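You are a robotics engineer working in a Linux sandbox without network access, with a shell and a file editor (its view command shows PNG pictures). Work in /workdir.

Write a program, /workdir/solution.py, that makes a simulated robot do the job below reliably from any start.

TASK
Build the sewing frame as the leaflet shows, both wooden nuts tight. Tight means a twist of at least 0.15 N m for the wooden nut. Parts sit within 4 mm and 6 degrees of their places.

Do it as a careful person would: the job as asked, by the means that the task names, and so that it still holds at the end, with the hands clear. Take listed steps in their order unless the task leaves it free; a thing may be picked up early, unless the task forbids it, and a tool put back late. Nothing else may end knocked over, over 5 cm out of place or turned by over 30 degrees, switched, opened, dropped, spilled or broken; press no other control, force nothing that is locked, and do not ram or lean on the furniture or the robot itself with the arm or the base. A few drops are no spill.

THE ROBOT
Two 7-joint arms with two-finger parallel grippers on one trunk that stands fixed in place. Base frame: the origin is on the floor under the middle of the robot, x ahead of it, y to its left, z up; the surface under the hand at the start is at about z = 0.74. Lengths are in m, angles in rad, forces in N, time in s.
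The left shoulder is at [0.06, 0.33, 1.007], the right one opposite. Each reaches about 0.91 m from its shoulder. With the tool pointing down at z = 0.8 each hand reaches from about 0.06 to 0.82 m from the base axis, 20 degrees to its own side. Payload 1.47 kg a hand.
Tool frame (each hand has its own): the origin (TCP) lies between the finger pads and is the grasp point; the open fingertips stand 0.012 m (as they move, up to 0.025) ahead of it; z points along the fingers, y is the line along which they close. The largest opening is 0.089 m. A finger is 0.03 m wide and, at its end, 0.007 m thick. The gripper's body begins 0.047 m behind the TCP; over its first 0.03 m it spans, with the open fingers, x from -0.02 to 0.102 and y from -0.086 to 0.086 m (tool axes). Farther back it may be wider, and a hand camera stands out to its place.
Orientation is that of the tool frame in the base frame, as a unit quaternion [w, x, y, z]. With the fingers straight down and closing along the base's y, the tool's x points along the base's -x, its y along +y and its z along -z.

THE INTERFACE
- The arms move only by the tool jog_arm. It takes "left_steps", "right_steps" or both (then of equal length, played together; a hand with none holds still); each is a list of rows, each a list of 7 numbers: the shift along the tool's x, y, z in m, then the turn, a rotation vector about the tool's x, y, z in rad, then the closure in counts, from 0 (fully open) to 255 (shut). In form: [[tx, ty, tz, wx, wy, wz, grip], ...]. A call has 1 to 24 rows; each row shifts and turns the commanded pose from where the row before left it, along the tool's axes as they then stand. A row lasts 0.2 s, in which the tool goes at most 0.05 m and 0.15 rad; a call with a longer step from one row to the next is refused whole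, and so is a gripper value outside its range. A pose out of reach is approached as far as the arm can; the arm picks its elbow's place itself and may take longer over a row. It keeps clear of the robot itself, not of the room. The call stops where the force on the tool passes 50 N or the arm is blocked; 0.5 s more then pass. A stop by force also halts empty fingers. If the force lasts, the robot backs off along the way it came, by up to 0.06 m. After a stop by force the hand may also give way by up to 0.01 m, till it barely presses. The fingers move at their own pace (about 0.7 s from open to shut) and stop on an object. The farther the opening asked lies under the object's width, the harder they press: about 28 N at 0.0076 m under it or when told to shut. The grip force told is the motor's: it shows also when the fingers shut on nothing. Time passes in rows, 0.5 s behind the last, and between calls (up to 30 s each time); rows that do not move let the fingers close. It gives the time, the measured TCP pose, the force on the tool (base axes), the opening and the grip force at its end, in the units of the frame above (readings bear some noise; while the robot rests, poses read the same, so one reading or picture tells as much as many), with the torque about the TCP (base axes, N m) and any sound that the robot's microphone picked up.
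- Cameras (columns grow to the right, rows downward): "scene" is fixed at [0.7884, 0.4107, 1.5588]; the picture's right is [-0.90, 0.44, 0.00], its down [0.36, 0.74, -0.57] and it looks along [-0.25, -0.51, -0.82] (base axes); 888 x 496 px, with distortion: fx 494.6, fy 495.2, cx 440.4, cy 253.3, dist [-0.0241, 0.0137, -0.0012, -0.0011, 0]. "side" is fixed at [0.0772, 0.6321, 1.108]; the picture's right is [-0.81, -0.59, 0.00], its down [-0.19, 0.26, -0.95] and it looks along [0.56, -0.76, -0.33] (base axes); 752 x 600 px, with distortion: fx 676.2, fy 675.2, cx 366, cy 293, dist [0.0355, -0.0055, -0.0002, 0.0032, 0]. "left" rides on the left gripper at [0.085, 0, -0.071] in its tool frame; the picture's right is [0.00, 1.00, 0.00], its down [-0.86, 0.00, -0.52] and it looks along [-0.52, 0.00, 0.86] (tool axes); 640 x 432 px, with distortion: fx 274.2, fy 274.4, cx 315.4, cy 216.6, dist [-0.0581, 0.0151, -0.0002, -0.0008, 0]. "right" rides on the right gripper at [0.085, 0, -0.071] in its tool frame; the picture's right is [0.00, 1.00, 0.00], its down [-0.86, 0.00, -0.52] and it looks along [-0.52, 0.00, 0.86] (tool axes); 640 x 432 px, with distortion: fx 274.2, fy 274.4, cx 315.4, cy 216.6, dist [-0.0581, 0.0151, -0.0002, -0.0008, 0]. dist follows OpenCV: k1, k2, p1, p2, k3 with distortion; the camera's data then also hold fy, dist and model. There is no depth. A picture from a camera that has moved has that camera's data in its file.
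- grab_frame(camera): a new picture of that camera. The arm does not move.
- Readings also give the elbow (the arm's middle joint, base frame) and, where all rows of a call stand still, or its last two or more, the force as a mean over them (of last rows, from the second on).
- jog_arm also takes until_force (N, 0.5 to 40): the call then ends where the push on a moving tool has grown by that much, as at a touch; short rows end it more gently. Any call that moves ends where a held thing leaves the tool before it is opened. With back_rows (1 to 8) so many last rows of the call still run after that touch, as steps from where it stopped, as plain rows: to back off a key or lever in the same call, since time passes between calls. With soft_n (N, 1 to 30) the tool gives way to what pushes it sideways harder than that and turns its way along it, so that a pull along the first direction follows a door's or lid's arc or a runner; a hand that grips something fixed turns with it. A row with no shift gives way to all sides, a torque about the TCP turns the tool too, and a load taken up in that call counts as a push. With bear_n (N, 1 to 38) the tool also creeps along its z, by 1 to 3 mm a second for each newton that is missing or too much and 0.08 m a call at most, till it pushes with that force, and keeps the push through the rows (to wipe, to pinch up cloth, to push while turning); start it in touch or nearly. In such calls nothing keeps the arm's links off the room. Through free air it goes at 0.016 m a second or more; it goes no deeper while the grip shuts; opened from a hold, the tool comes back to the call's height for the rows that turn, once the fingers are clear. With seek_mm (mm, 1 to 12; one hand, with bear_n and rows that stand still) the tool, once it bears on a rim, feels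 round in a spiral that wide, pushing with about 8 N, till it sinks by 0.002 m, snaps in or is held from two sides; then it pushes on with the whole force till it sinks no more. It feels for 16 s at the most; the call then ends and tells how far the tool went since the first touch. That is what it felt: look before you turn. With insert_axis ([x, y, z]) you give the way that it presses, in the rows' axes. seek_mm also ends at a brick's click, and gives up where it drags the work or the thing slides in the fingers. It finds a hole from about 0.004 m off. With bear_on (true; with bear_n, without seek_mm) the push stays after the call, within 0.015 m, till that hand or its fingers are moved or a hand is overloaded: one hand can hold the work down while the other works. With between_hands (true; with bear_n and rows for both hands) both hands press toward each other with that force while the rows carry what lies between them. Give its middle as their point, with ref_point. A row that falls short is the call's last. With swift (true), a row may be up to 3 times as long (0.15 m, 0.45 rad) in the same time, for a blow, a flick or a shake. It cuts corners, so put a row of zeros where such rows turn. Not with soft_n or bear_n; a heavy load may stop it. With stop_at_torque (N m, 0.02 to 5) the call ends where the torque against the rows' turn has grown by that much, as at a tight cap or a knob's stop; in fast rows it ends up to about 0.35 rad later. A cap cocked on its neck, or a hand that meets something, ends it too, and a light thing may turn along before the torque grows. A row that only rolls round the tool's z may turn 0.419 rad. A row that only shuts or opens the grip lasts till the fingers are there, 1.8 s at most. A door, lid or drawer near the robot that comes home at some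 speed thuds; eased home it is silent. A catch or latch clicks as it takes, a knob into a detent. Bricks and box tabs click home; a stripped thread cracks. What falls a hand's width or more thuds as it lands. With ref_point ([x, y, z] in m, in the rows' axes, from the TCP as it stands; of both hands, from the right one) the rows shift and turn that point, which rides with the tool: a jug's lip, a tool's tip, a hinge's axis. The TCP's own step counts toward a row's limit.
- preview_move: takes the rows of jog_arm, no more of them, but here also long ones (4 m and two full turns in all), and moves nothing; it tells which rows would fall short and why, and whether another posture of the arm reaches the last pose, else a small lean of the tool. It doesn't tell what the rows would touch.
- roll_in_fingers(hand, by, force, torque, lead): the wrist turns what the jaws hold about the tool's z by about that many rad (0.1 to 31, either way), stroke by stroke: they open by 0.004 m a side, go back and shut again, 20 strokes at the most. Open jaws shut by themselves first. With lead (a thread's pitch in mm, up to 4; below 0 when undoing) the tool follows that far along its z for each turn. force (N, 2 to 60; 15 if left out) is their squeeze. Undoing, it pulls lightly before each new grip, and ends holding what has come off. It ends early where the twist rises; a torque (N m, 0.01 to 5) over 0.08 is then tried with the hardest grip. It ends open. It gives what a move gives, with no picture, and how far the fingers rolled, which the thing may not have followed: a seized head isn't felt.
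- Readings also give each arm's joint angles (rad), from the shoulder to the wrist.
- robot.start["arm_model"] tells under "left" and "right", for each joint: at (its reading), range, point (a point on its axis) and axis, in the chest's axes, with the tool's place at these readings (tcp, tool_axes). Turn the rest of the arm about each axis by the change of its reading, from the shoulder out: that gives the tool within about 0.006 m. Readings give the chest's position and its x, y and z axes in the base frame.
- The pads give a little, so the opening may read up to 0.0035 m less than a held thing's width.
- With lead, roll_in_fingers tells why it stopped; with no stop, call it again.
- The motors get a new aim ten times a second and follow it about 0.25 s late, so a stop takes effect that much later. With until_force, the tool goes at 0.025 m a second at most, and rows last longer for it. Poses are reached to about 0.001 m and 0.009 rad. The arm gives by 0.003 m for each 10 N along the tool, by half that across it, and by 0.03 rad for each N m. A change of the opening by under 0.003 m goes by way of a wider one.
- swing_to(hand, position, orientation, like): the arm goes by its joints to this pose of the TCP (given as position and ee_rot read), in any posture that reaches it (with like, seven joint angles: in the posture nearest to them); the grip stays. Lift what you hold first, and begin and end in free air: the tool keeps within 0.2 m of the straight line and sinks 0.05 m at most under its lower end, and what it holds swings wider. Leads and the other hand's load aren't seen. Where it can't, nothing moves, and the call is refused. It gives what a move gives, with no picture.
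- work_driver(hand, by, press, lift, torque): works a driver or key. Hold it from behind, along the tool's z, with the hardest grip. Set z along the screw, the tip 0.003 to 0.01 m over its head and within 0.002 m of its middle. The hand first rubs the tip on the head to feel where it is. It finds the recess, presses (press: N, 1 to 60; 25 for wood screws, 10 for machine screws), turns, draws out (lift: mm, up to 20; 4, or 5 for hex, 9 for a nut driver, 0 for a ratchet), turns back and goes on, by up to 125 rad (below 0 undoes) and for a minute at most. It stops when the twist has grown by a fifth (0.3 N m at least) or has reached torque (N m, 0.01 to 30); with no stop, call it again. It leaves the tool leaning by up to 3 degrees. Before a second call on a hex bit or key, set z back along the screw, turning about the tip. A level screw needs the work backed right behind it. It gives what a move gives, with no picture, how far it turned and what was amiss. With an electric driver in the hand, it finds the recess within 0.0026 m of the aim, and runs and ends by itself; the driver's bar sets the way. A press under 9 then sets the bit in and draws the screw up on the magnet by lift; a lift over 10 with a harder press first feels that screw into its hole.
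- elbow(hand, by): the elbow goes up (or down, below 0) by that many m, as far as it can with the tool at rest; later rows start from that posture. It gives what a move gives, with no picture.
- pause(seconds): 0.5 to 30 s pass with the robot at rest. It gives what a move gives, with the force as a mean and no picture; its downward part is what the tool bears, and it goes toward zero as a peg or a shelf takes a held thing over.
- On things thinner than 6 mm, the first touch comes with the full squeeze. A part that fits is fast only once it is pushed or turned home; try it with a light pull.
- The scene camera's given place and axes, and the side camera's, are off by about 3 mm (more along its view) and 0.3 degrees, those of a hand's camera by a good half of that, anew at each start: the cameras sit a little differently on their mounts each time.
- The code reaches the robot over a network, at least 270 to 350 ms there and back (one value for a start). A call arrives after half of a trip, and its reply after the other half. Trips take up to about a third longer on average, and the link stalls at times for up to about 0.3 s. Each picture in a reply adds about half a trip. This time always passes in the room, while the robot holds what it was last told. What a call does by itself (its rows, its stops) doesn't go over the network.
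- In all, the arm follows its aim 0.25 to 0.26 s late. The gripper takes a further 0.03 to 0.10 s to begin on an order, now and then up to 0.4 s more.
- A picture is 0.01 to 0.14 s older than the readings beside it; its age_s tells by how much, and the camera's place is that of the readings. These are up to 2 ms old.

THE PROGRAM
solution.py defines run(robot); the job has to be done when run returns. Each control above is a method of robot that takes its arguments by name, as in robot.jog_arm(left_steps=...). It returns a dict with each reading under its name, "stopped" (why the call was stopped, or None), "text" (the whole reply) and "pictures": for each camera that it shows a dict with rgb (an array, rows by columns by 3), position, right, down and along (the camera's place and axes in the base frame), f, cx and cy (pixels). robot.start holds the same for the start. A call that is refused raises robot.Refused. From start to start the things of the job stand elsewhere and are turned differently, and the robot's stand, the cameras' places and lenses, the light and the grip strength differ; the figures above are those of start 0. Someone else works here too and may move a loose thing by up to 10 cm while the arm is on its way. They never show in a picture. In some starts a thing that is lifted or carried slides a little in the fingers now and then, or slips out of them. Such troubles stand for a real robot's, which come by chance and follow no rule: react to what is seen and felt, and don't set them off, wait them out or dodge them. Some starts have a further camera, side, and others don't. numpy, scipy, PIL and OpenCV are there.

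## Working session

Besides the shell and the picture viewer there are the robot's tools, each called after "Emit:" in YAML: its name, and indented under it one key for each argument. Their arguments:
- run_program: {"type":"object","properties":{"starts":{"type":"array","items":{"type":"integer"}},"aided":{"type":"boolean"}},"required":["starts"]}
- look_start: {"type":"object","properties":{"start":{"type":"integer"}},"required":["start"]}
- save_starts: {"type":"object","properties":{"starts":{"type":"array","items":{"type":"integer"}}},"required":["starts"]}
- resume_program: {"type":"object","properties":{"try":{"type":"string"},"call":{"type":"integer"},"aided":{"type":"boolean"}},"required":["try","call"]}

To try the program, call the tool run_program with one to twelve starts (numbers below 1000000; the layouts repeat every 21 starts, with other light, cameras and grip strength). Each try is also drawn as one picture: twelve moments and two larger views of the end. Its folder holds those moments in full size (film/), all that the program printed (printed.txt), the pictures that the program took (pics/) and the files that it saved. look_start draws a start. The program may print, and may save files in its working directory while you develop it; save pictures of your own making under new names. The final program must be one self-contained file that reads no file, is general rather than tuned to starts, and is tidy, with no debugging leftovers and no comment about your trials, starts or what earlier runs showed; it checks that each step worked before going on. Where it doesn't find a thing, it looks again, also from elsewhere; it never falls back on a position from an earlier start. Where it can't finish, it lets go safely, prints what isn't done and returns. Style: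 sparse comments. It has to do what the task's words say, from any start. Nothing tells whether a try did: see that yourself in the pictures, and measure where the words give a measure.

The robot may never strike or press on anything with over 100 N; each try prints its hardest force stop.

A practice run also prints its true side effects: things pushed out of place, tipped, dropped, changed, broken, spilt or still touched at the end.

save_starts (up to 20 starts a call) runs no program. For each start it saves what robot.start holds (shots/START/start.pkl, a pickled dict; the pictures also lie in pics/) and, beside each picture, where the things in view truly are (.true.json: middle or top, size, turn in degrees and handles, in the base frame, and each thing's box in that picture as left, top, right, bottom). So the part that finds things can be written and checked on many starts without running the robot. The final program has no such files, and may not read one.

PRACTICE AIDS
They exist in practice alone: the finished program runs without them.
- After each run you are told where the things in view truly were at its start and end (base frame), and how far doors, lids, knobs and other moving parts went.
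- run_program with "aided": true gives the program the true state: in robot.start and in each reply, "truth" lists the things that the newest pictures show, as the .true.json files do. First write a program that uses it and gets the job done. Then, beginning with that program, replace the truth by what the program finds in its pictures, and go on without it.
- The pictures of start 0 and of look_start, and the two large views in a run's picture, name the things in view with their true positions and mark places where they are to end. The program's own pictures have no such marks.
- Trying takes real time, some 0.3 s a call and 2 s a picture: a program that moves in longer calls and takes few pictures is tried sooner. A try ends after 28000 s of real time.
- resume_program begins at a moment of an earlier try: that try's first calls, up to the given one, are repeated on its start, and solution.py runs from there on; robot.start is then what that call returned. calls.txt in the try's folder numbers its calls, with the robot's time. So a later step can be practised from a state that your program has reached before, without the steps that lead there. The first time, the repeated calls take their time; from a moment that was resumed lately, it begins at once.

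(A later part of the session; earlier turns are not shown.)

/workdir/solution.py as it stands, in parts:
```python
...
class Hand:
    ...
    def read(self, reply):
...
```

```bash
cd /workdir && for r in 028_start115 028_start117 028_start120 029_start129 029_start130; do echo == $r; n=$(grep -n "stop_at_torque" runs/$r/log.txt | tail -1 | cut -d: -f1); sed -n "$((n-16)),$((n+1))p" runs/$r/log.txt | grep -v "w5[0-9]\.[0-9] " | sed "s/{'stop_at_torque': 0.23800000000000002}/ST/; s/; the commanded.*//" | cut -c1-220; done
```

```text
== 028_start115
  #766 t1722 jog_ r n1  [686.2 -137.7 936.4] F[0.7, 1.1, 1.0] M[-0.03, 0.02, -0.01] w39.3 q3 -0.16 q7 -0.1 
  #767 t1728 jog_ r n24 ST [685.4 -136.4 936.3] F[-0.9, 0.0, -0.1] M[0.01, 0.02, -0.01] w38.9 q3 -0.42 q7 0.9 
  #770 t1733 jog_ r n1  [685.3 -136.5 936.5] F[1.1, -2.0, -0.1] M[0.01, 0.01, 0.02] w39.6 q3 -0.15 q7 -0.0 
  #771 t1738 jog_ r n24 ST [686.5 -136.7 936.4] F[0.3, -1.5, 1.0] M[-0.03, -0.04, -0.07] w37.8 q3 -0.34 q7 0.7 stopped in row 18 (right hand): the torque grew by the amount asked
  #777 t1746 jog_ r n1  [685.6 -136.5 936.8] F[0.6, -0.1, -0.2] M[-0.02, -0.01, 0.02] w39.6 q3 -0.28 q7 0.5 
  #778 t1748 jog_ r n13 ST [686.1 -136.8 937.2] F[0.1, -1.0, -0.5] M[0.03, 0.0, -0.19] w38.1 q3 -0.34 q7 0.7 stopped in row 8 (right hand): the torque grew by the amount asked
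  #781 t1752 jog_ r n1  [686.2 -137.2 936.2] F[0.4, -0.1, -0.3] M[0.02, 0.04, 0.0] w37.8 q3 -0.34 q7 0.7 
  #782 t1754 jog_ r n8 ST [686.2 -137.2 936.2] F[-0.4, -0.8, 0.7] M[0.0, -0.01, -0.23] w37.8 q3 -0.35 q7 0.7 stopped in row 2 (right hand): the torque grew by the amount asked
== 028_start117
  #776 t1765 jog_ l n1  [683.0 19.2 937.2] F[-0.6, -0.2, 0.5] M[0.01, 0.02, 0.0] w39.4 q3 -0.24 q7 0.7 
  #777 t1771 jog_ l n24 ST [683.2 21.3 937.0] F[0.5, -1.8, 1.8] M[0.01, -0.03, 0.03] w38.2 q3 -0.05 q7 -0.1 
  #780 t1776 jog_ l n1  [682.9 18.7 937.1] F[-0.3, -0.9, 2.7] M[0.04, 0.04, -0.02] w39.7 q3 -0.23 q7 0.7 
  #781 t1783 jog_ l n24 ST [682.8 20.9 936.8] F[0.1, -1.2, 0.8] M[0.02, 0.03, -0.07] w37.8 q3 -0.09 q7 -0.1 stopped in row 24 (left hand): the torque grew by the amount asked
  #787 t1791 jog_ l n1  [683.7 19.9 937.2] F[0.3, 0.3, 0.2] M[0.0, 0.0, -0.03] w40.1 q3 -0.18 q7 0.3 
  #788 t1792 jog_ l n12 ST [683.4 19.9 937.2] F[0.3, -1.0, 0.3] M[-0.01, -0.03, -0.2] w40.1 q3 -0.17 q7 0.3 stopped in row 3 (left hand): the torque grew by the amount asked
  #791 t1797 jog_ l n1  [684.2 20.1 937.4] F[-0.1, -0.3, 2.4] M[0.03, 0.0, -0.02] w40.1 q3 -0.17 q7 0.3 
  #792 t1798 jog_ l n9 ST [683.8 19.9 937.5] F[-0.5, -0.5, 2.3] M[-0.02, 0.04, -0.21] w39.5 q3 -0.17 q7 0.3 stopped in row 3 (left hand): the torque grew by the amount asked
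== 028_start120
  #470 t1146 jog_ l n1  [386.9 65.5 937.3] F[0.0, -0.4, -1.0] M[-0.01, 0.01, 0.03] w40.1 q3 0.26 q7 0.7 
  #471 t1152 jog_ l n24 ST [387.5 68.8 936.9] F[-0.3, -0.5, -0.6] M[0.01, 0.04, 0.1] w40.1 q3 0.33 q7 0.1 
  #474 t1157 jog_ l n1  [387.1 66.1 937.9] F[-0.4, 0.6, 0.5] M[0.0, 0.0, -0.01] w39.2 q3 0.26 q7 0.7 
  #475 t1161 jog_ l n24 ST [387.6 67.0 937.9] F[-0.5, 0.2, 0.3] M[0.03, -0.01, 0.02] w39.2 q3 0.27 q7 0.5 stopped in row 8 (left hand): the torque grew by the amount asked
  #481 t1168 jog_ l n1  [387.0 67.6 938.5] F[0.9, 2.4, -0.2] M[-0.04, -0.06, -0.05] w40.0 q3 0.29 q7 0.4 
  #482 t1170 jog_ l n12 ST [386.8 67.6 938.4] F[0.1, 1.0, -0.1] M[0.02, -0.04, -0.25] w40.0 q3 0.29 q7 0.4 stopped in row 2 (left hand): the torque grew by the amount asked
  #485 t1174 jog_ l n1  [387.1 67.6 937.5] F[0.7, 1.6, -0.2] M[-0.01, -0.04, -0.05] w40.3 q3 0.29 q7 0.4 
  #486 t1175 jog_ l n9 ST [387.3 67.7 937.2] F[-0.8, 1.1, 0.6] M[0.05, 0.0, -0.24] w40.3 q3 0.29 q7 0.4 stopped in row 3 (left hand): the torque grew by the amount asked
== 029_start129
  #757 t1703 jog_ r n1  [691.5 -16.6 937.9] F[0.2, 0.3, -0.2] M[-0.04, 0.01, 0.01] w40.0 q3 0.14 q7 -0.0 
  #758 t1709 jog_ r n24 ST [691.7 -14.1 937.8] F[-0.3, -3.6, 0.1] M[-0.07, -0.03, 0.04] w40.0 q3 -0.14 q7 0.9 
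  #761 t1714 jog_ r n1  [690.7 -16.5 937.7] F[-0.6, -0.3, 0.1] M[0.0, 0.0, 0.01] w39.6 q3 0.14 q7 -0.0 
  #762 t1717 jog_ r n24 ST [690.8 -16.3 938.1] F[-0.1, -0.8, -0.2] M[0.04, 0.01, -0.18] w39.6 q3 0.07 q7 0.2 stopped in row 7 (right hand): the torque grew by the amount asked
  #768 t1724 jog_ r n1  [690.2 -15.4 938.9] F[-0.6, -0.5, 1.9] M[0.14, 0.02, 0.0] w39.5 q3 -0.02 q7 0.4 
  #769 t1727 jog_ r n13 ST [689.0 -14.7 938.4] F[0.2, 1.9, 0.5] M[0.02, -0.02, -0.25] w37.9 q3 -0.09 q7 0.7 stopped in row 9 (right hand): the torque grew by the amount asked
  #772 t1731 jog_ r n1  [690.3 -14.9 938.7] F[0.3, 0.3, 0.0] M[0.04, 0.01, -0.01] w37.9 q3 -0.09 q7 0.7 
  #773 t1733 jog_ r n8 ST [690.4 -14.9 938.7] F[0.1, 1.2, -0.3] M[-0.03, -0.02, -0.16] w37.9 q3 -0.09 q7 0.7 stopped in row 2 (right hand): the torque grew by the amount asked
== 029_start130
  #680 t1531 jog_ l n1  [597.4 42.0 936.8] F[-0.5, 0.2, -0.2] M[0.02, -0.01, -0.01] w39.7 q3 0.21 q7 -1.0 
  #681 t1534 jog_ l n12 ST [599.1 42.6 936.9] F[-0.6, -0.9, -0.1] M[-0.02, 0.1, 0.0] w39.7 q3 0.28 q7 -1.4 
  #684 t1540 jog_ l n1  [595.3 41.7 936.5] F[-0.1, -0.5, -0.3] M[0.0, -0.04, 0.01] w37.8 q3 0.15 q7 -0.6 
  #685 t1545 jog_ l n24 ST [597.2 41.9 936.4] F[-0.3, -0.6, 0.2] M[0.04, 0.05, 0.14] w37.8 q3 0.29 q7 -1.4 
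  #688 t1550 jog_ l n1  [595.8 41.5 936.7] F[0.0, 0.1, -0.2] M[-0.01, 0.01, 0.0] w39.2 q3 0.16 q7 -0.6 
  #689 t1553 jog_ l n24 ST [595.6 42.6 936.8] F[-0.4, 1.6, 1.4] M[0.02, 0.0, -0.2] w38.1 q3 0.20 q7 -0.8 stopped in row 7 (left hand): the torque grew by the amount asked
  #692 t1557 jog_ l n1  [596.5 42.2 936.9] F[-0.9, -0.1, -0.9] M[0.04, 0.02, 0.01] w37.9 q3 0.20 q7 -0.8 
  #693 t1558 jog_ l n8 ST [596.5 42.3 936.9] F[0.1, -0.7, -0.1] M[-0.01, 0.01, -0.21] w37.9 q3 0.20 q7 -0.8 stopped in row 2 (left hand): the torque grew by the amount asked
```

```bash
cd /workdir && grep -h " roll " runs/028_start11[2-6]/log.txt | cut -c1-420 | tail -12; sed -n 555,575p runs/028_start116/calls.txt | cut -c1-250
```

```text
  #529 t1186 roll l n0 {'by': 12.566370614359172, 'torque': 0.28, 'lead': 2.0} [502.2 89.3 940.2] F[0.7, 0.0, 0.0] M[0.01, 0.01, -0.02] w58.8 q3 0.18 q7 0.3 fingers rolled: 12.566 | strokes: 6
  #531 t1239 roll l n0 {'by': 12.566370614359172, 'torque': 0.28, 'lead': 2.0} [502.0 88.1 938.8] F[-0.1, -0.2, -0.4] M[-0.01, -0.01, -0.02] w60.1 q3 0.21 q7 0.3 fingers rolled: 12.566 | strokes: 6
  #533 t1291 roll l n0 {'by': 12.566370614359172, 'torque': 0.28, 'lead': 2.0} [502.2 88.7 933.0] F[-0.6, -1.1, 0.7] M[0.03, 0.03, 0.02] w59.0 q3 0.21 q7 0.3 fingers rolled: 12.566 | strokes: 6
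  #535 t1306 roll l n0 {'by': 12.566370614359172, 'torque': 0.28, 'lead': 2.0} [502.3 89.5 935.0] F[0.1, 0.6, -0.6] M[0.0, -0.01, -0.02] w59.4 q3 0.25 q7 -0.3 fingers rolled: 0.454 | strokes: 2 | stopped: the twist at the wrist rose to the torque asked for
  #503 t1046 roll l n0 {'by': 12.566370614359172, 'torque': 0.28, 'lead': 2.0} [679.9 93.0 939.6] F[-0.3, -0.3, -0.6] M[0.0, 0.01, -0.04] w59.9 q3 0.53 q7 -2.5 fingers rolled: 12.566 | strokes: 5
  #505 t1098 roll l n0 {'by': 12.566370614359172, 'torque': 0.28, 'lead': 2.0} [680.3 92.6 936.6] F[-0.4, 0.4, -0.1] M[0.02, -0.03, 0.02] w59.9 q3 0.50 q7 -2.5 fingers rolled: 12.566 | strokes: 5
  #507 t1150 roll l n0 {'by': 12.566370614359172, 'torque': 0.28, 'lead': 2.0} [678.3 93.3 932.3] F[0.3, -0.2, -0.3] M[0.02, 0.04, 0.0] w59.9 q3 0.50 q7 -2.5 fingers rolled: 12.566 | strokes: 5
  #509 t1173 roll l n0 {'by': 12.566370614359172, 'torque': 0.28, 'lead': 2.0} [679.5 93.2 934.0] F[0.9, -0.4, -1.1] M[-0.01, 0.03, -0.02] w59.9 q3 -0.09 q7 0.9 fingers rolled: 0.559 | strokes: 2 | stopped: the twist at the wrist rose to the torque asked for
  #234 t472 roll r n0 {'by': 12.566370614359172, 'torque': 0.28, 'lead': 2.0} [386.4 92.1 940.5] F[-0.2, -0.3, -0.5] M[0.01, 0.01, 0.02] w58.8 q3 0.24 q7 1.0 fingers rolled: 12.566 | strokes: 6
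  #236 t525 roll r n0 {'by': 12.566370614359172, 'torque': 0.28, 'lead': 2.0} [386.9 90.9 938.3] F[1.5, 0.1, -0.1] M[0.0, 0.0, -0.02] w58.8 q3 0.30 q7 1.0 fingers rolled: 12.566 | strokes: 6
  #238 t577 roll r n0 {'by': 12.566370614359172, 'torque': 0.28, 'lead': 2.0} [385.8 91.8 934.3] F[0.0, 0.1, -0.2] M[0.04, 0.0, 0.0] w58.8 q3 0.31 q7 1.0 fingers rolled: 12.566 | strokes: 6
  #240 t592 roll r n0 {'by': 12.566370614359172, 'torque': 0.28, 'lead': 2.0} [386.7 91.0 934.3] F[-0.1, -0.5, 0.2] M[-0.02, -0.01, 0.0] w59.3 q3 0.25 q7 1.6 fingers rolled: 0.559 | strokes: 2 | stopped: the twist at the wrist rose to the torque asked for
555 1232.0 s jog_arm
556 1234.2 s jog_arm
557 1235.4 s jog_arm
558 1241.7 s jog_arm
559 1243.1 s jog_arm
560 1244.3 s jog_arm
561 1245.3 s jog_arm
562 1246.9 s jog_arm
563 1247.9 s jog_arm
564 1249.6 s jog_arm
565 1251.0 s jog_arm
566 1252.2 s jog_arm
567 1253.2 s jog_arm
568 1254.9 s jog_arm
569 1256.3 s jog_arm
570 1257.5 s jog_arm
571 1258.5 s jog_arm
572 1258.8 s grab_frame
573 1260.9 s jog_arm
574 1261.2 s grab_frame
575 1265.5 s jog_arm
```

```bash
cd /workdir && cat > x_twist.py <<'E'
import numpy as np
from scipy.spatial.transform import Rotation as R

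def run(robot):
    s = robot.start
    h = min(("left", "right"), key=lambda h: abs(s[h + "_position"][2] - 0.937))
    def T_of(r):
        w, x, y, z = r[h + "_ee_rot"]
        return np.array(r[h + "_position"]), R.from_quat([x, y, z, w]).as_matrix()
    p, A = T_of(s)
    def nut():
        t = [t for t in robot.grab_frame(camera=h)["truth"] if t["name"] == "wooden nut"]
        return min(t, key=lambda t: np.linalg.norm(np.array(t["centre"]) - p))
    n = nut(); c = np.array(n["centre"]); print(h, "lean %.0f" % np.degrees(np.arccos(-A[2, 2])), "nut yaw", n["yaw"])
    ref = (A.T @ (c - p)).tolist(); axis = A.T @ [0, 0, -1]
    still = [[0, 0, 0, 0, 0, 0, 255]]
    r = robot.jog_arm(**{h + "_steps": [[0] * 6 + [int(255 * (1 - s[h + "_gripper_width"] / 0.089))]] * 6}); zero = r[h + "_moment"][2]
    robot.jog_arm(**{h + "_steps": still})
    r = robot.jog_arm(**{h + "_steps": still * 5}); A0 = T_of(r)[1]
    out = ["zero %.2f" % zero, "shut %.2f" % r[h + "_moment"][2]]
    for k in range(14):
        r = robot.jog_arm(**{h + "_steps": [[0, 0, 0, *(axis * 0.01).tolist(), 255]] + still * 5}, ref_point=ref)
        q, B = T_of(r)
        m = r[h + "_moment"][2] + np.cross(q - c, r[h + "_force"])[2]
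        out.append("%.0f:%.2f" % (-1000 * R.from_matrix(B @ A0.T).as_rotvec()[2], m))
        if m > 0.45: break
    print(" ".join(out)); print("nut yaw", nut()["yaw"])
    robot.jog_arm(**{h + "_steps": [[0] * 6 + [100]]})
E
cp x_twist.py solution.py
python3 - <<'E'
import glob
for f in sorted(glob.glob('/workdir/runs/030_*/calls.txt')):
    L=[l.split() for l in open(f) if l[0].isdigit()]
    run=0; out=[]
    for i,l in enumerate(L):
        if l[3]=='jog_arm': run+=1
        else:
            if run>20: out.append('crank-end@%s(%d)'%(L[i-1][0],run))
            if l[3]=='roll_in_fingers': out.append('r%s'%l[0])
            run=0
    print(f[14:26],len(L),out)
E
```

```text
030_start140 342 ['r214', 'r216', 'r218', 'r220', 'r244', 'r246', 'r248', 'r250']
030_start141 590 ['r239', 'r241', 'r243', 'r245', 'crank-end@490(228)']
030_start142 386 ['r214', 'r216', 'r218', 'r220', 'r239', 'r241', 'r243', 'r245']
030_start143 463 ['r332', 'r334', 'r336', 'r338', 'r364', 'r366', 'r368', 'r370']
030_start144 382 ['r191', 'r193', 'r195', 'r197', 'r280', 'r282', 'r284', 'r286']
030_start145 319 ['r201', 'r203', 'r205', 'r207', 'r225', 'r227', 'r229', 'r231']
030_start146 473 ['r257', 'r259', 'r261', 'r263', 'r284', 'r286', 'r288', 'r290']
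030_start147 862 ['r405', 'r407', 'r409', 'r411', 'crank-end@748(237)']
030_start148 450 ['r327', 'r329', 'r331', 'r333', 'r353', 'r355', 'r357', 'r359']
030_start149 679 ['r273', 'r275', 'r277', 'r279', 'crank-end@525(228)']
030_start150 595 ['r228', 'r230', 'r232', 'r234', 'crank-end@493(218)']
030_start151 855 ['r503', 'r505', 'r507', 'r509', 'crank-end@761(236)']
```

Emit:
resume_program:
  try: "028_start116"
  call: 571
  aided: true

```text
start 116: the program ran to its end; ended at 1254 s after 12 calls; force stops 0; side effects: none; picture: runs/031_start116/film.png
truly, at the start (base frame, m): frame bed middle [0.42, -0.021, 0.755], turned -84.0 degrees; upright middle [0.55, 0.089, 0.828], turned -154.0 degrees; upright middle [0.607, 0.244, 0.828], turned 27.0 degrees; crossbar middle [0.293, -0.009, 0.748], turned -95.0 degrees; gate strip middle [0.226, -0.02, 0.751], turned -78.0 degrees; sewing key middle [0.329, -0.222, 0.777], turned -88.0 degrees; cord peg middle [0.607, -0.281, 0.763], turned -50.0 degrees; sewing key middle [0.373, -0.22, 0.777], turned -88.0 degrees; cord peg middle [0.495, -0.293, 0.763], turned -49.0 degrees; sewing key middle [0.417, -0.218, 0.777], turned -88.0 degrees; cord peg middle [0.253, -0.29, 0.763], turned 176.0 degrees; wooden nut middle [0.321, 0.205, 0.747], turned -42.0 degrees; wooden nut middle [0.238, 0.273, 0.747], turned -129.0 degrees; peg block middle [0.439, -0.217, 0.757], turned -88.0 degrees; upright block middle [0.445, 0.185, 0.755], turned -90.0 degrees; miniature book middle [0.385, 0.315, 0.749], turned -87.0 degrees
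truly, at the end (base frame, m): frame bed middle [0.42, -0.02, 0.755], turned -84.0 degrees; upright middle [0.41, -0.137, 0.836], turned -174.0 degrees; upright middle [0.387, 0.092, 0.836], turned 4.0 degrees; crossbar middle [0.399, -0.023, 0.898], turned -84.0 degrees; gate strip middle [0.376, -0.025, 0.769], turned -84.0 degrees; sewing key middle [0.411, -0.021, 0.773], turned -84.0 degrees; cord peg middle [0.607, -0.281, 0.763], turned -50.0 degrees; sewing key middle [0.405, 0.033, 0.773], turned -84.0 degrees; cord peg middle [0.495, -0.293, 0.763], turned -49.0 degrees; sewing key middle [0.416, -0.076, 0.773], turned -85.0 degrees; cord peg middle [0.253, -0.29, 0.763], turned 176.0 degrees; wooden nut middle [0.387, 0.092, 0.913], turned -39.0 degrees; wooden nut middle [0.286, 0.325, 0.747], turned -126.0 degrees; peg block middle [0.439, -0.217, 0.757], turned -88.0 degrees; frame leaflet middle [0.701, -0.032, 0.873], turned -90.0 degrees; upright block middle [0.445, 0.185, 0.755], turned -90.0 degrees
truly, parts that move: brown mailer right inner wall turns from 90 (shut) to 0 (open) degrees: -0 at the start, -0 to -0 on the way, -0 at the end; brown mailer right wall top turns from 90 (shut) to 0 (open) degrees: -0 at the start, -0 to -0 on the way, -0 at the end; brown mailer right lid wing turns from 90 (shut) to 0 (open) degrees: 0 at the start, 0 to 0 on the way, 0 at the end
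left lean 18 nut yaw -39.0
zero 0.03 shut 0.01 6:0.29 16:-0.02 25:0.05 33:0.24 42:0.26 51:0.59
nut yaw -40.0
```

Emit:
resume_program:
  try: "030_start141"
  call: 490
  aided: true

```text
start 141: the program ran to its end; ended at 1180 s after 20 calls; force stops 0; side effects: none; picture: runs/032_start141/film.png
truly, at the start (base frame, m): frame bed middle [0.411, -0.048, 0.755], turned -91.0 degrees; upright middle [0.534, 0.101, 0.828], turned 12.0 degrees; upright middle [0.247, 0.187, 0.828], turned 32.0 degrees; crossbar middle [0.284, -0.032, 0.748], turned -90.0 degrees; gate strip middle [0.235, -0.106, 0.751], turned 90.0 degrees; sewing key middle [0.286, -0.259, 0.777], turned -83.0 degrees; cord peg middle [0.324, -0.314, 0.763], turned -110.0 degrees; sewing key middle [0.33, -0.254, 0.777], turned -83.0 degrees; cord peg middle [0.214, -0.286, 0.763], turned -142.0 degrees; sewing key middle [0.374, -0.249, 0.777], turned -83.0 degrees; cord peg middle [0.507, -0.101, 0.763], turned 112.0 degrees; wooden nut middle [0.293, 0.288, 0.747], turned -165.0 degrees; wooden nut middle [0.331, 0.197, 0.747], turned 9.0 degrees; peg block middle [0.395, -0.246, 0.757], turned -83.0 degrees; upright block middle [0.445, 0.185, 0.755], turned -90.0 degrees; miniature book middle [0.385, 0.315, 0.749], turned -87.0 degrees
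truly, at the end (base frame, m): frame bed middle [0.41, -0.048, 0.755], turned -91.0 degrees; upright middle [0.386, -0.162, 0.836], turned -3.0 degrees; upright middle [0.391, 0.068, 0.836], turned -4.0 degrees; crossbar middle [0.388, -0.047, 0.898], turned -91.0 degrees; gate strip middle [0.366, -0.047, 0.769], turned 89.0 degrees; sewing key middle [0.401, 0.007, 0.773], turned -93.0 degrees; cord peg middle [0.324, -0.314, 0.763], turned -110.0 degrees; sewing key middle [0.4, -0.048, 0.773], turned -91.0 degrees; cord peg middle [0.214, -0.286, 0.763], turned -142.0 degrees; sewing key middle [0.399, -0.103, 0.773], turned -91.0 degrees; cord peg middle [0.507, -0.101, 0.763], turned 112.0 degrees; wooden nut middle [0.391, 0.067, 0.913], turned 176.0 degrees; wooden nut middle [0.386, -0.163, 0.913], turned -3.0 degrees; upright block middle [0.445, 0.185, 0.755], turned -90.0 degrees; miniature book middle [0.385, 0.315, 0.749], turned -87.0 degrees; frame leaflet middle [0.678, -0.062, 0.873], turned -92.0 degrees
truly, parts that move: brown mailer right inner wall turns from 90 (shut) to 0 (open) degrees: -0 at the start, -0 to -0 on the way, -0 at the end; brown mailer right wall top turns from 90 (shut) to 0 (open) degrees: -0 at the start, -0 to -0 on the way, -0 at the end
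left lean 20 nut yaw -179.0
zero 0.01 shut 0.03 2:0.17 10:0.31 18:0.31 30:0.30 40:0.36 49:0.37 57:0.38 67:0.36 77:0.38 88:0.39 98:0.41 106:0.39 120:0.36 127:0.34
nut yaw 176.0
```

Emit:
resume_program:
  try: "030_start145"
  call: 207
  aided: true

```text
start 145: the program ran to its end; ended at 606 s after 20 calls; force stops 0; side effects: none; picture: runs/033_start145/film.png
truly, at the start (base frame, m): frame bed middle [0.692, -0.061, 0.755], turned -90.0 degrees; upright middle [0.797, -0.065, 0.828], turned -72.0 degrees; upright middle [0.584, 0.104, 0.828], turned -110.0 degrees; crossbar middle [0.583, -0.097, 0.748], turned -87.0 degrees; gate strip middle [0.469, -0.163, 0.751], turned -92.0 degrees; sewing key middle [0.532, -0.348, 0.777], turned -82.0 degrees; cord peg middle [0.695, -0.238, 0.763], turned -171.0 degrees; sewing key middle [0.576, -0.342, 0.777], turned -82.0 degrees; cord peg middle [0.792, -0.131, 0.763], turned 22.0 degrees; sewing key middle [0.619, -0.336, 0.777], turned -82.0 degrees; cord peg middle [0.63, -0.247, 0.763], turned 85.0 degrees; wooden nut middle [0.525, 0.132, 0.747], turned 166.0 degrees; wooden nut middle [0.541, 0.293, 0.747], turned 162.0 degrees; peg block middle [0.641, -0.333, 0.757], turned -82.0 degrees; upright block middle [0.695, 0.135, 0.755], turned -90.0 degrees; miniature book middle [0.635, 0.265, 0.749], turned -87.0 degrees
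truly, at the end (base frame, m): frame bed middle [0.692, -0.061, 0.755], turned -90.0 degrees; upright middle [0.67, -0.176, 0.836], turned -92.0 degrees; upright middle [0.671, 0.054, 0.836], turned -90.0 degrees; crossbar middle [0.669, -0.061, 0.898], turned -90.0 degrees; gate strip middle [0.647, -0.061, 0.769], turned -90.0 degrees; sewing key middle [0.683, -0.061, 0.773], turned -90.0 degrees; cord peg middle [0.695, -0.238, 0.763], turned -171.0 degrees; sewing key middle [0.682, -0.006, 0.773], turned -90.0 degrees; cord peg middle [0.792, -0.131, 0.763], turned 22.0 degrees; sewing key middle [0.682, -0.116, 0.773], turned -91.0 degrees; cord peg middle [0.63, -0.247, 0.763], turned 85.0 degrees; wooden nut middle [0.67, -0.176, 0.913], turned 145.0 degrees; wooden nut middle [0.541, 0.293, 0.747], turned 162.0 degrees; peg block middle [0.641, -0.333, 0.757], turned -82.0 degrees; frame leaflet middle [0.936, -0.067, 0.873], turned -90.0 degrees; upright block middle [0.695, 0.135, 0.755], turned -90.0 degrees
truly, parts that move: brown mailer right front ear turns from 90 (shut) to 0 (open) degrees: -0 at the start, -0 to -0 on the way, -0 at the end; brown mailer right inner wall turns from 90 (shut) to 0 (open) degrees: -0 at the start, -0 to -0 on the way, -0 at the end; brown mailer right lid wing turns from 90 (shut) to 0 (open) degrees: 0 at the start, 0 to 0 on the way, 0 at the end; brown mailer right wall top turns from 90 (shut) to 0 (open) degrees: -0 at the start, -0 to -0 on the way, -0 at the end; cover of the sketches book turns from 0 (shut) to 178 (open) degrees: -0 at the start, -0 to -0 on the way, -0 at the end; cover of the day book book turns from 0 (shut) to 178 (open) degrees: -0 at the start, -0 to -0 on the way, -0 at the end
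right lean 0 nut yaw 148.0
zero -0.01 shut -0.03 6:0.05 10:0.15 20:0.31 28:0.35 36:0.35 42:0.35 52:0.38 62:0.38 72:0.39 82:0.34 94:0.34 103:0.35 112:0.34 125:0.31
nut yaw 144.0
```

```bash
cd /workdir && cp final_030.py solution.py && cmp solution.py runs/030_start151/solution.py && echo "solution.py is the program of run 030"
```

```text
solution.py is the program of run 030
```

```bash
cd /workdir && cmp solution.py final_030.py && python3 -c "import ast;ast.parse(open('solution.py').read());print('parses')" && grep -n "^import\|^from\|open(\|truth\|pickle\|print(" solution.py; for d in runs/030_*; do echo "== ${d#runs/}: $(tr '\n' ' ' < $d/printed.txt)"; done
```

```text
parses
6:import functools
7:import itertools
8:from collections import namedtuple
10:import cv2
11:import numpy as np
12:from scipy import linalg, ndimage, optimize, spatial
13:from scipy.spatial.transform import Rotation
2049:                print(f"Trouble: {trouble}.")
2060:                print(f"The {hand.name} hand stays where it is.")
2062:        print("Not fitted: " + ", ".join(left) if left else "The sewing frame is built.")
== 030_start140: The sewing frame is built. 
== 030_start141: The sewing frame is built. 
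== 030_start142: Trouble: the peg slipped out. The sewing frame is built. 
== 030_start143: Trouble: the crossbar isn't where it was. The sewing frame is built. 
== 030_start144: Trouble: the nut slipped out. The sewing frame is built. 
== 030_start145: The sewing frame is built. 
== 030_start146: Trouble: the crossbar isn't where it was. The sewing frame is built. 
== 030_start147: Trouble: the key sits askew in the fingers. Trouble: the nut isn't where it was. The sewing frame is built. 
== 030_start148: Trouble: the key slipped out. Trouble: the nut isn't where it was. The sewing frame is built. 
== 030_start149: Trouble: the peg slipped out. The sewing frame is built. 
== 030_start150: The sewing frame is built. 
== 030_start151: Trouble: the strip slipped out. Trouble: the strip slipped out. Trouble: the strip was moved. Trouble: the key slipped out. The sewing frame is built. 
```

View /workdir/runs/030_start151/film.png

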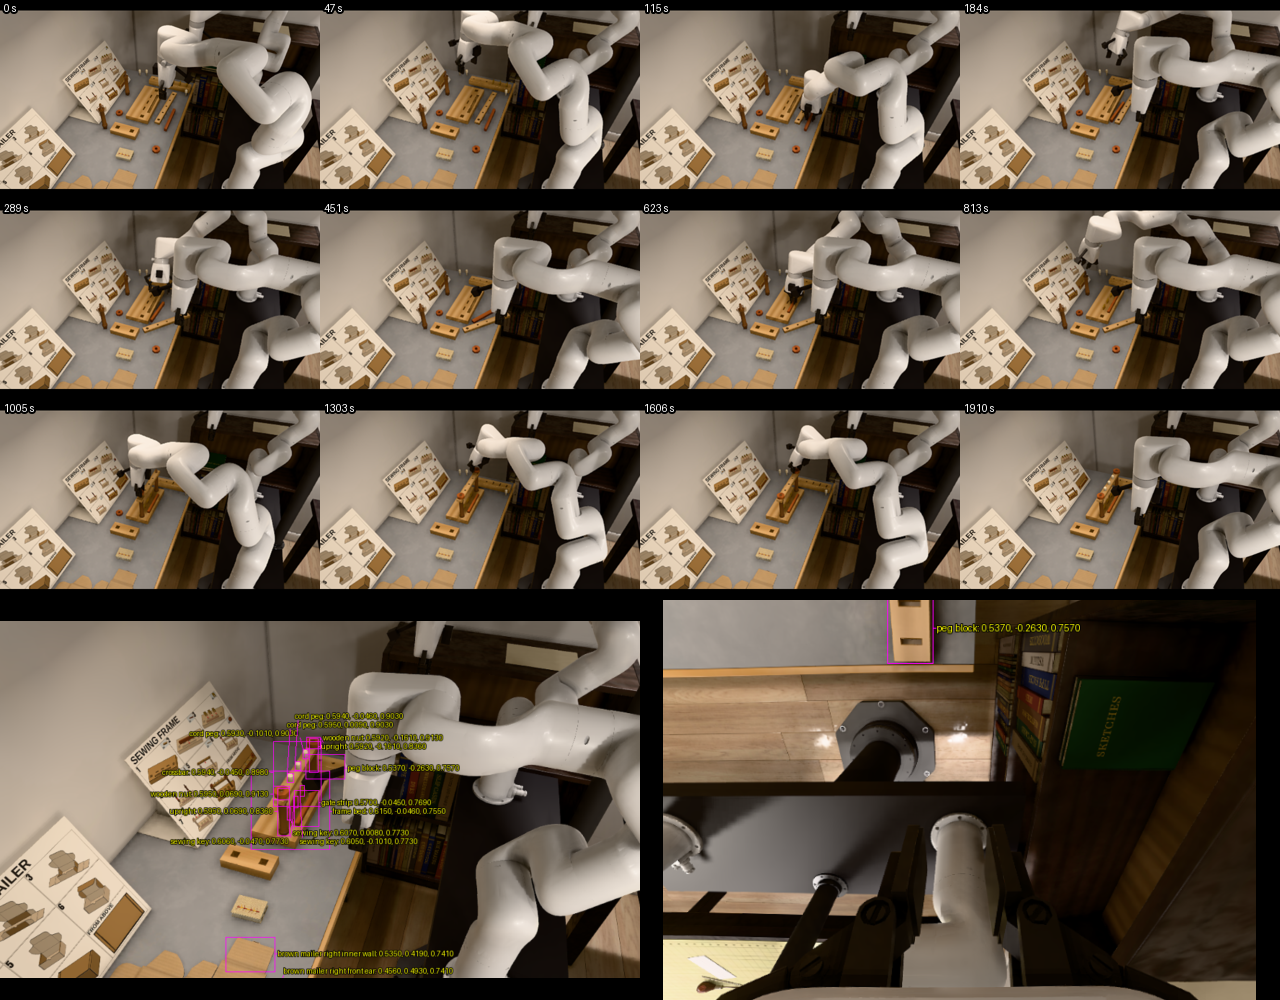

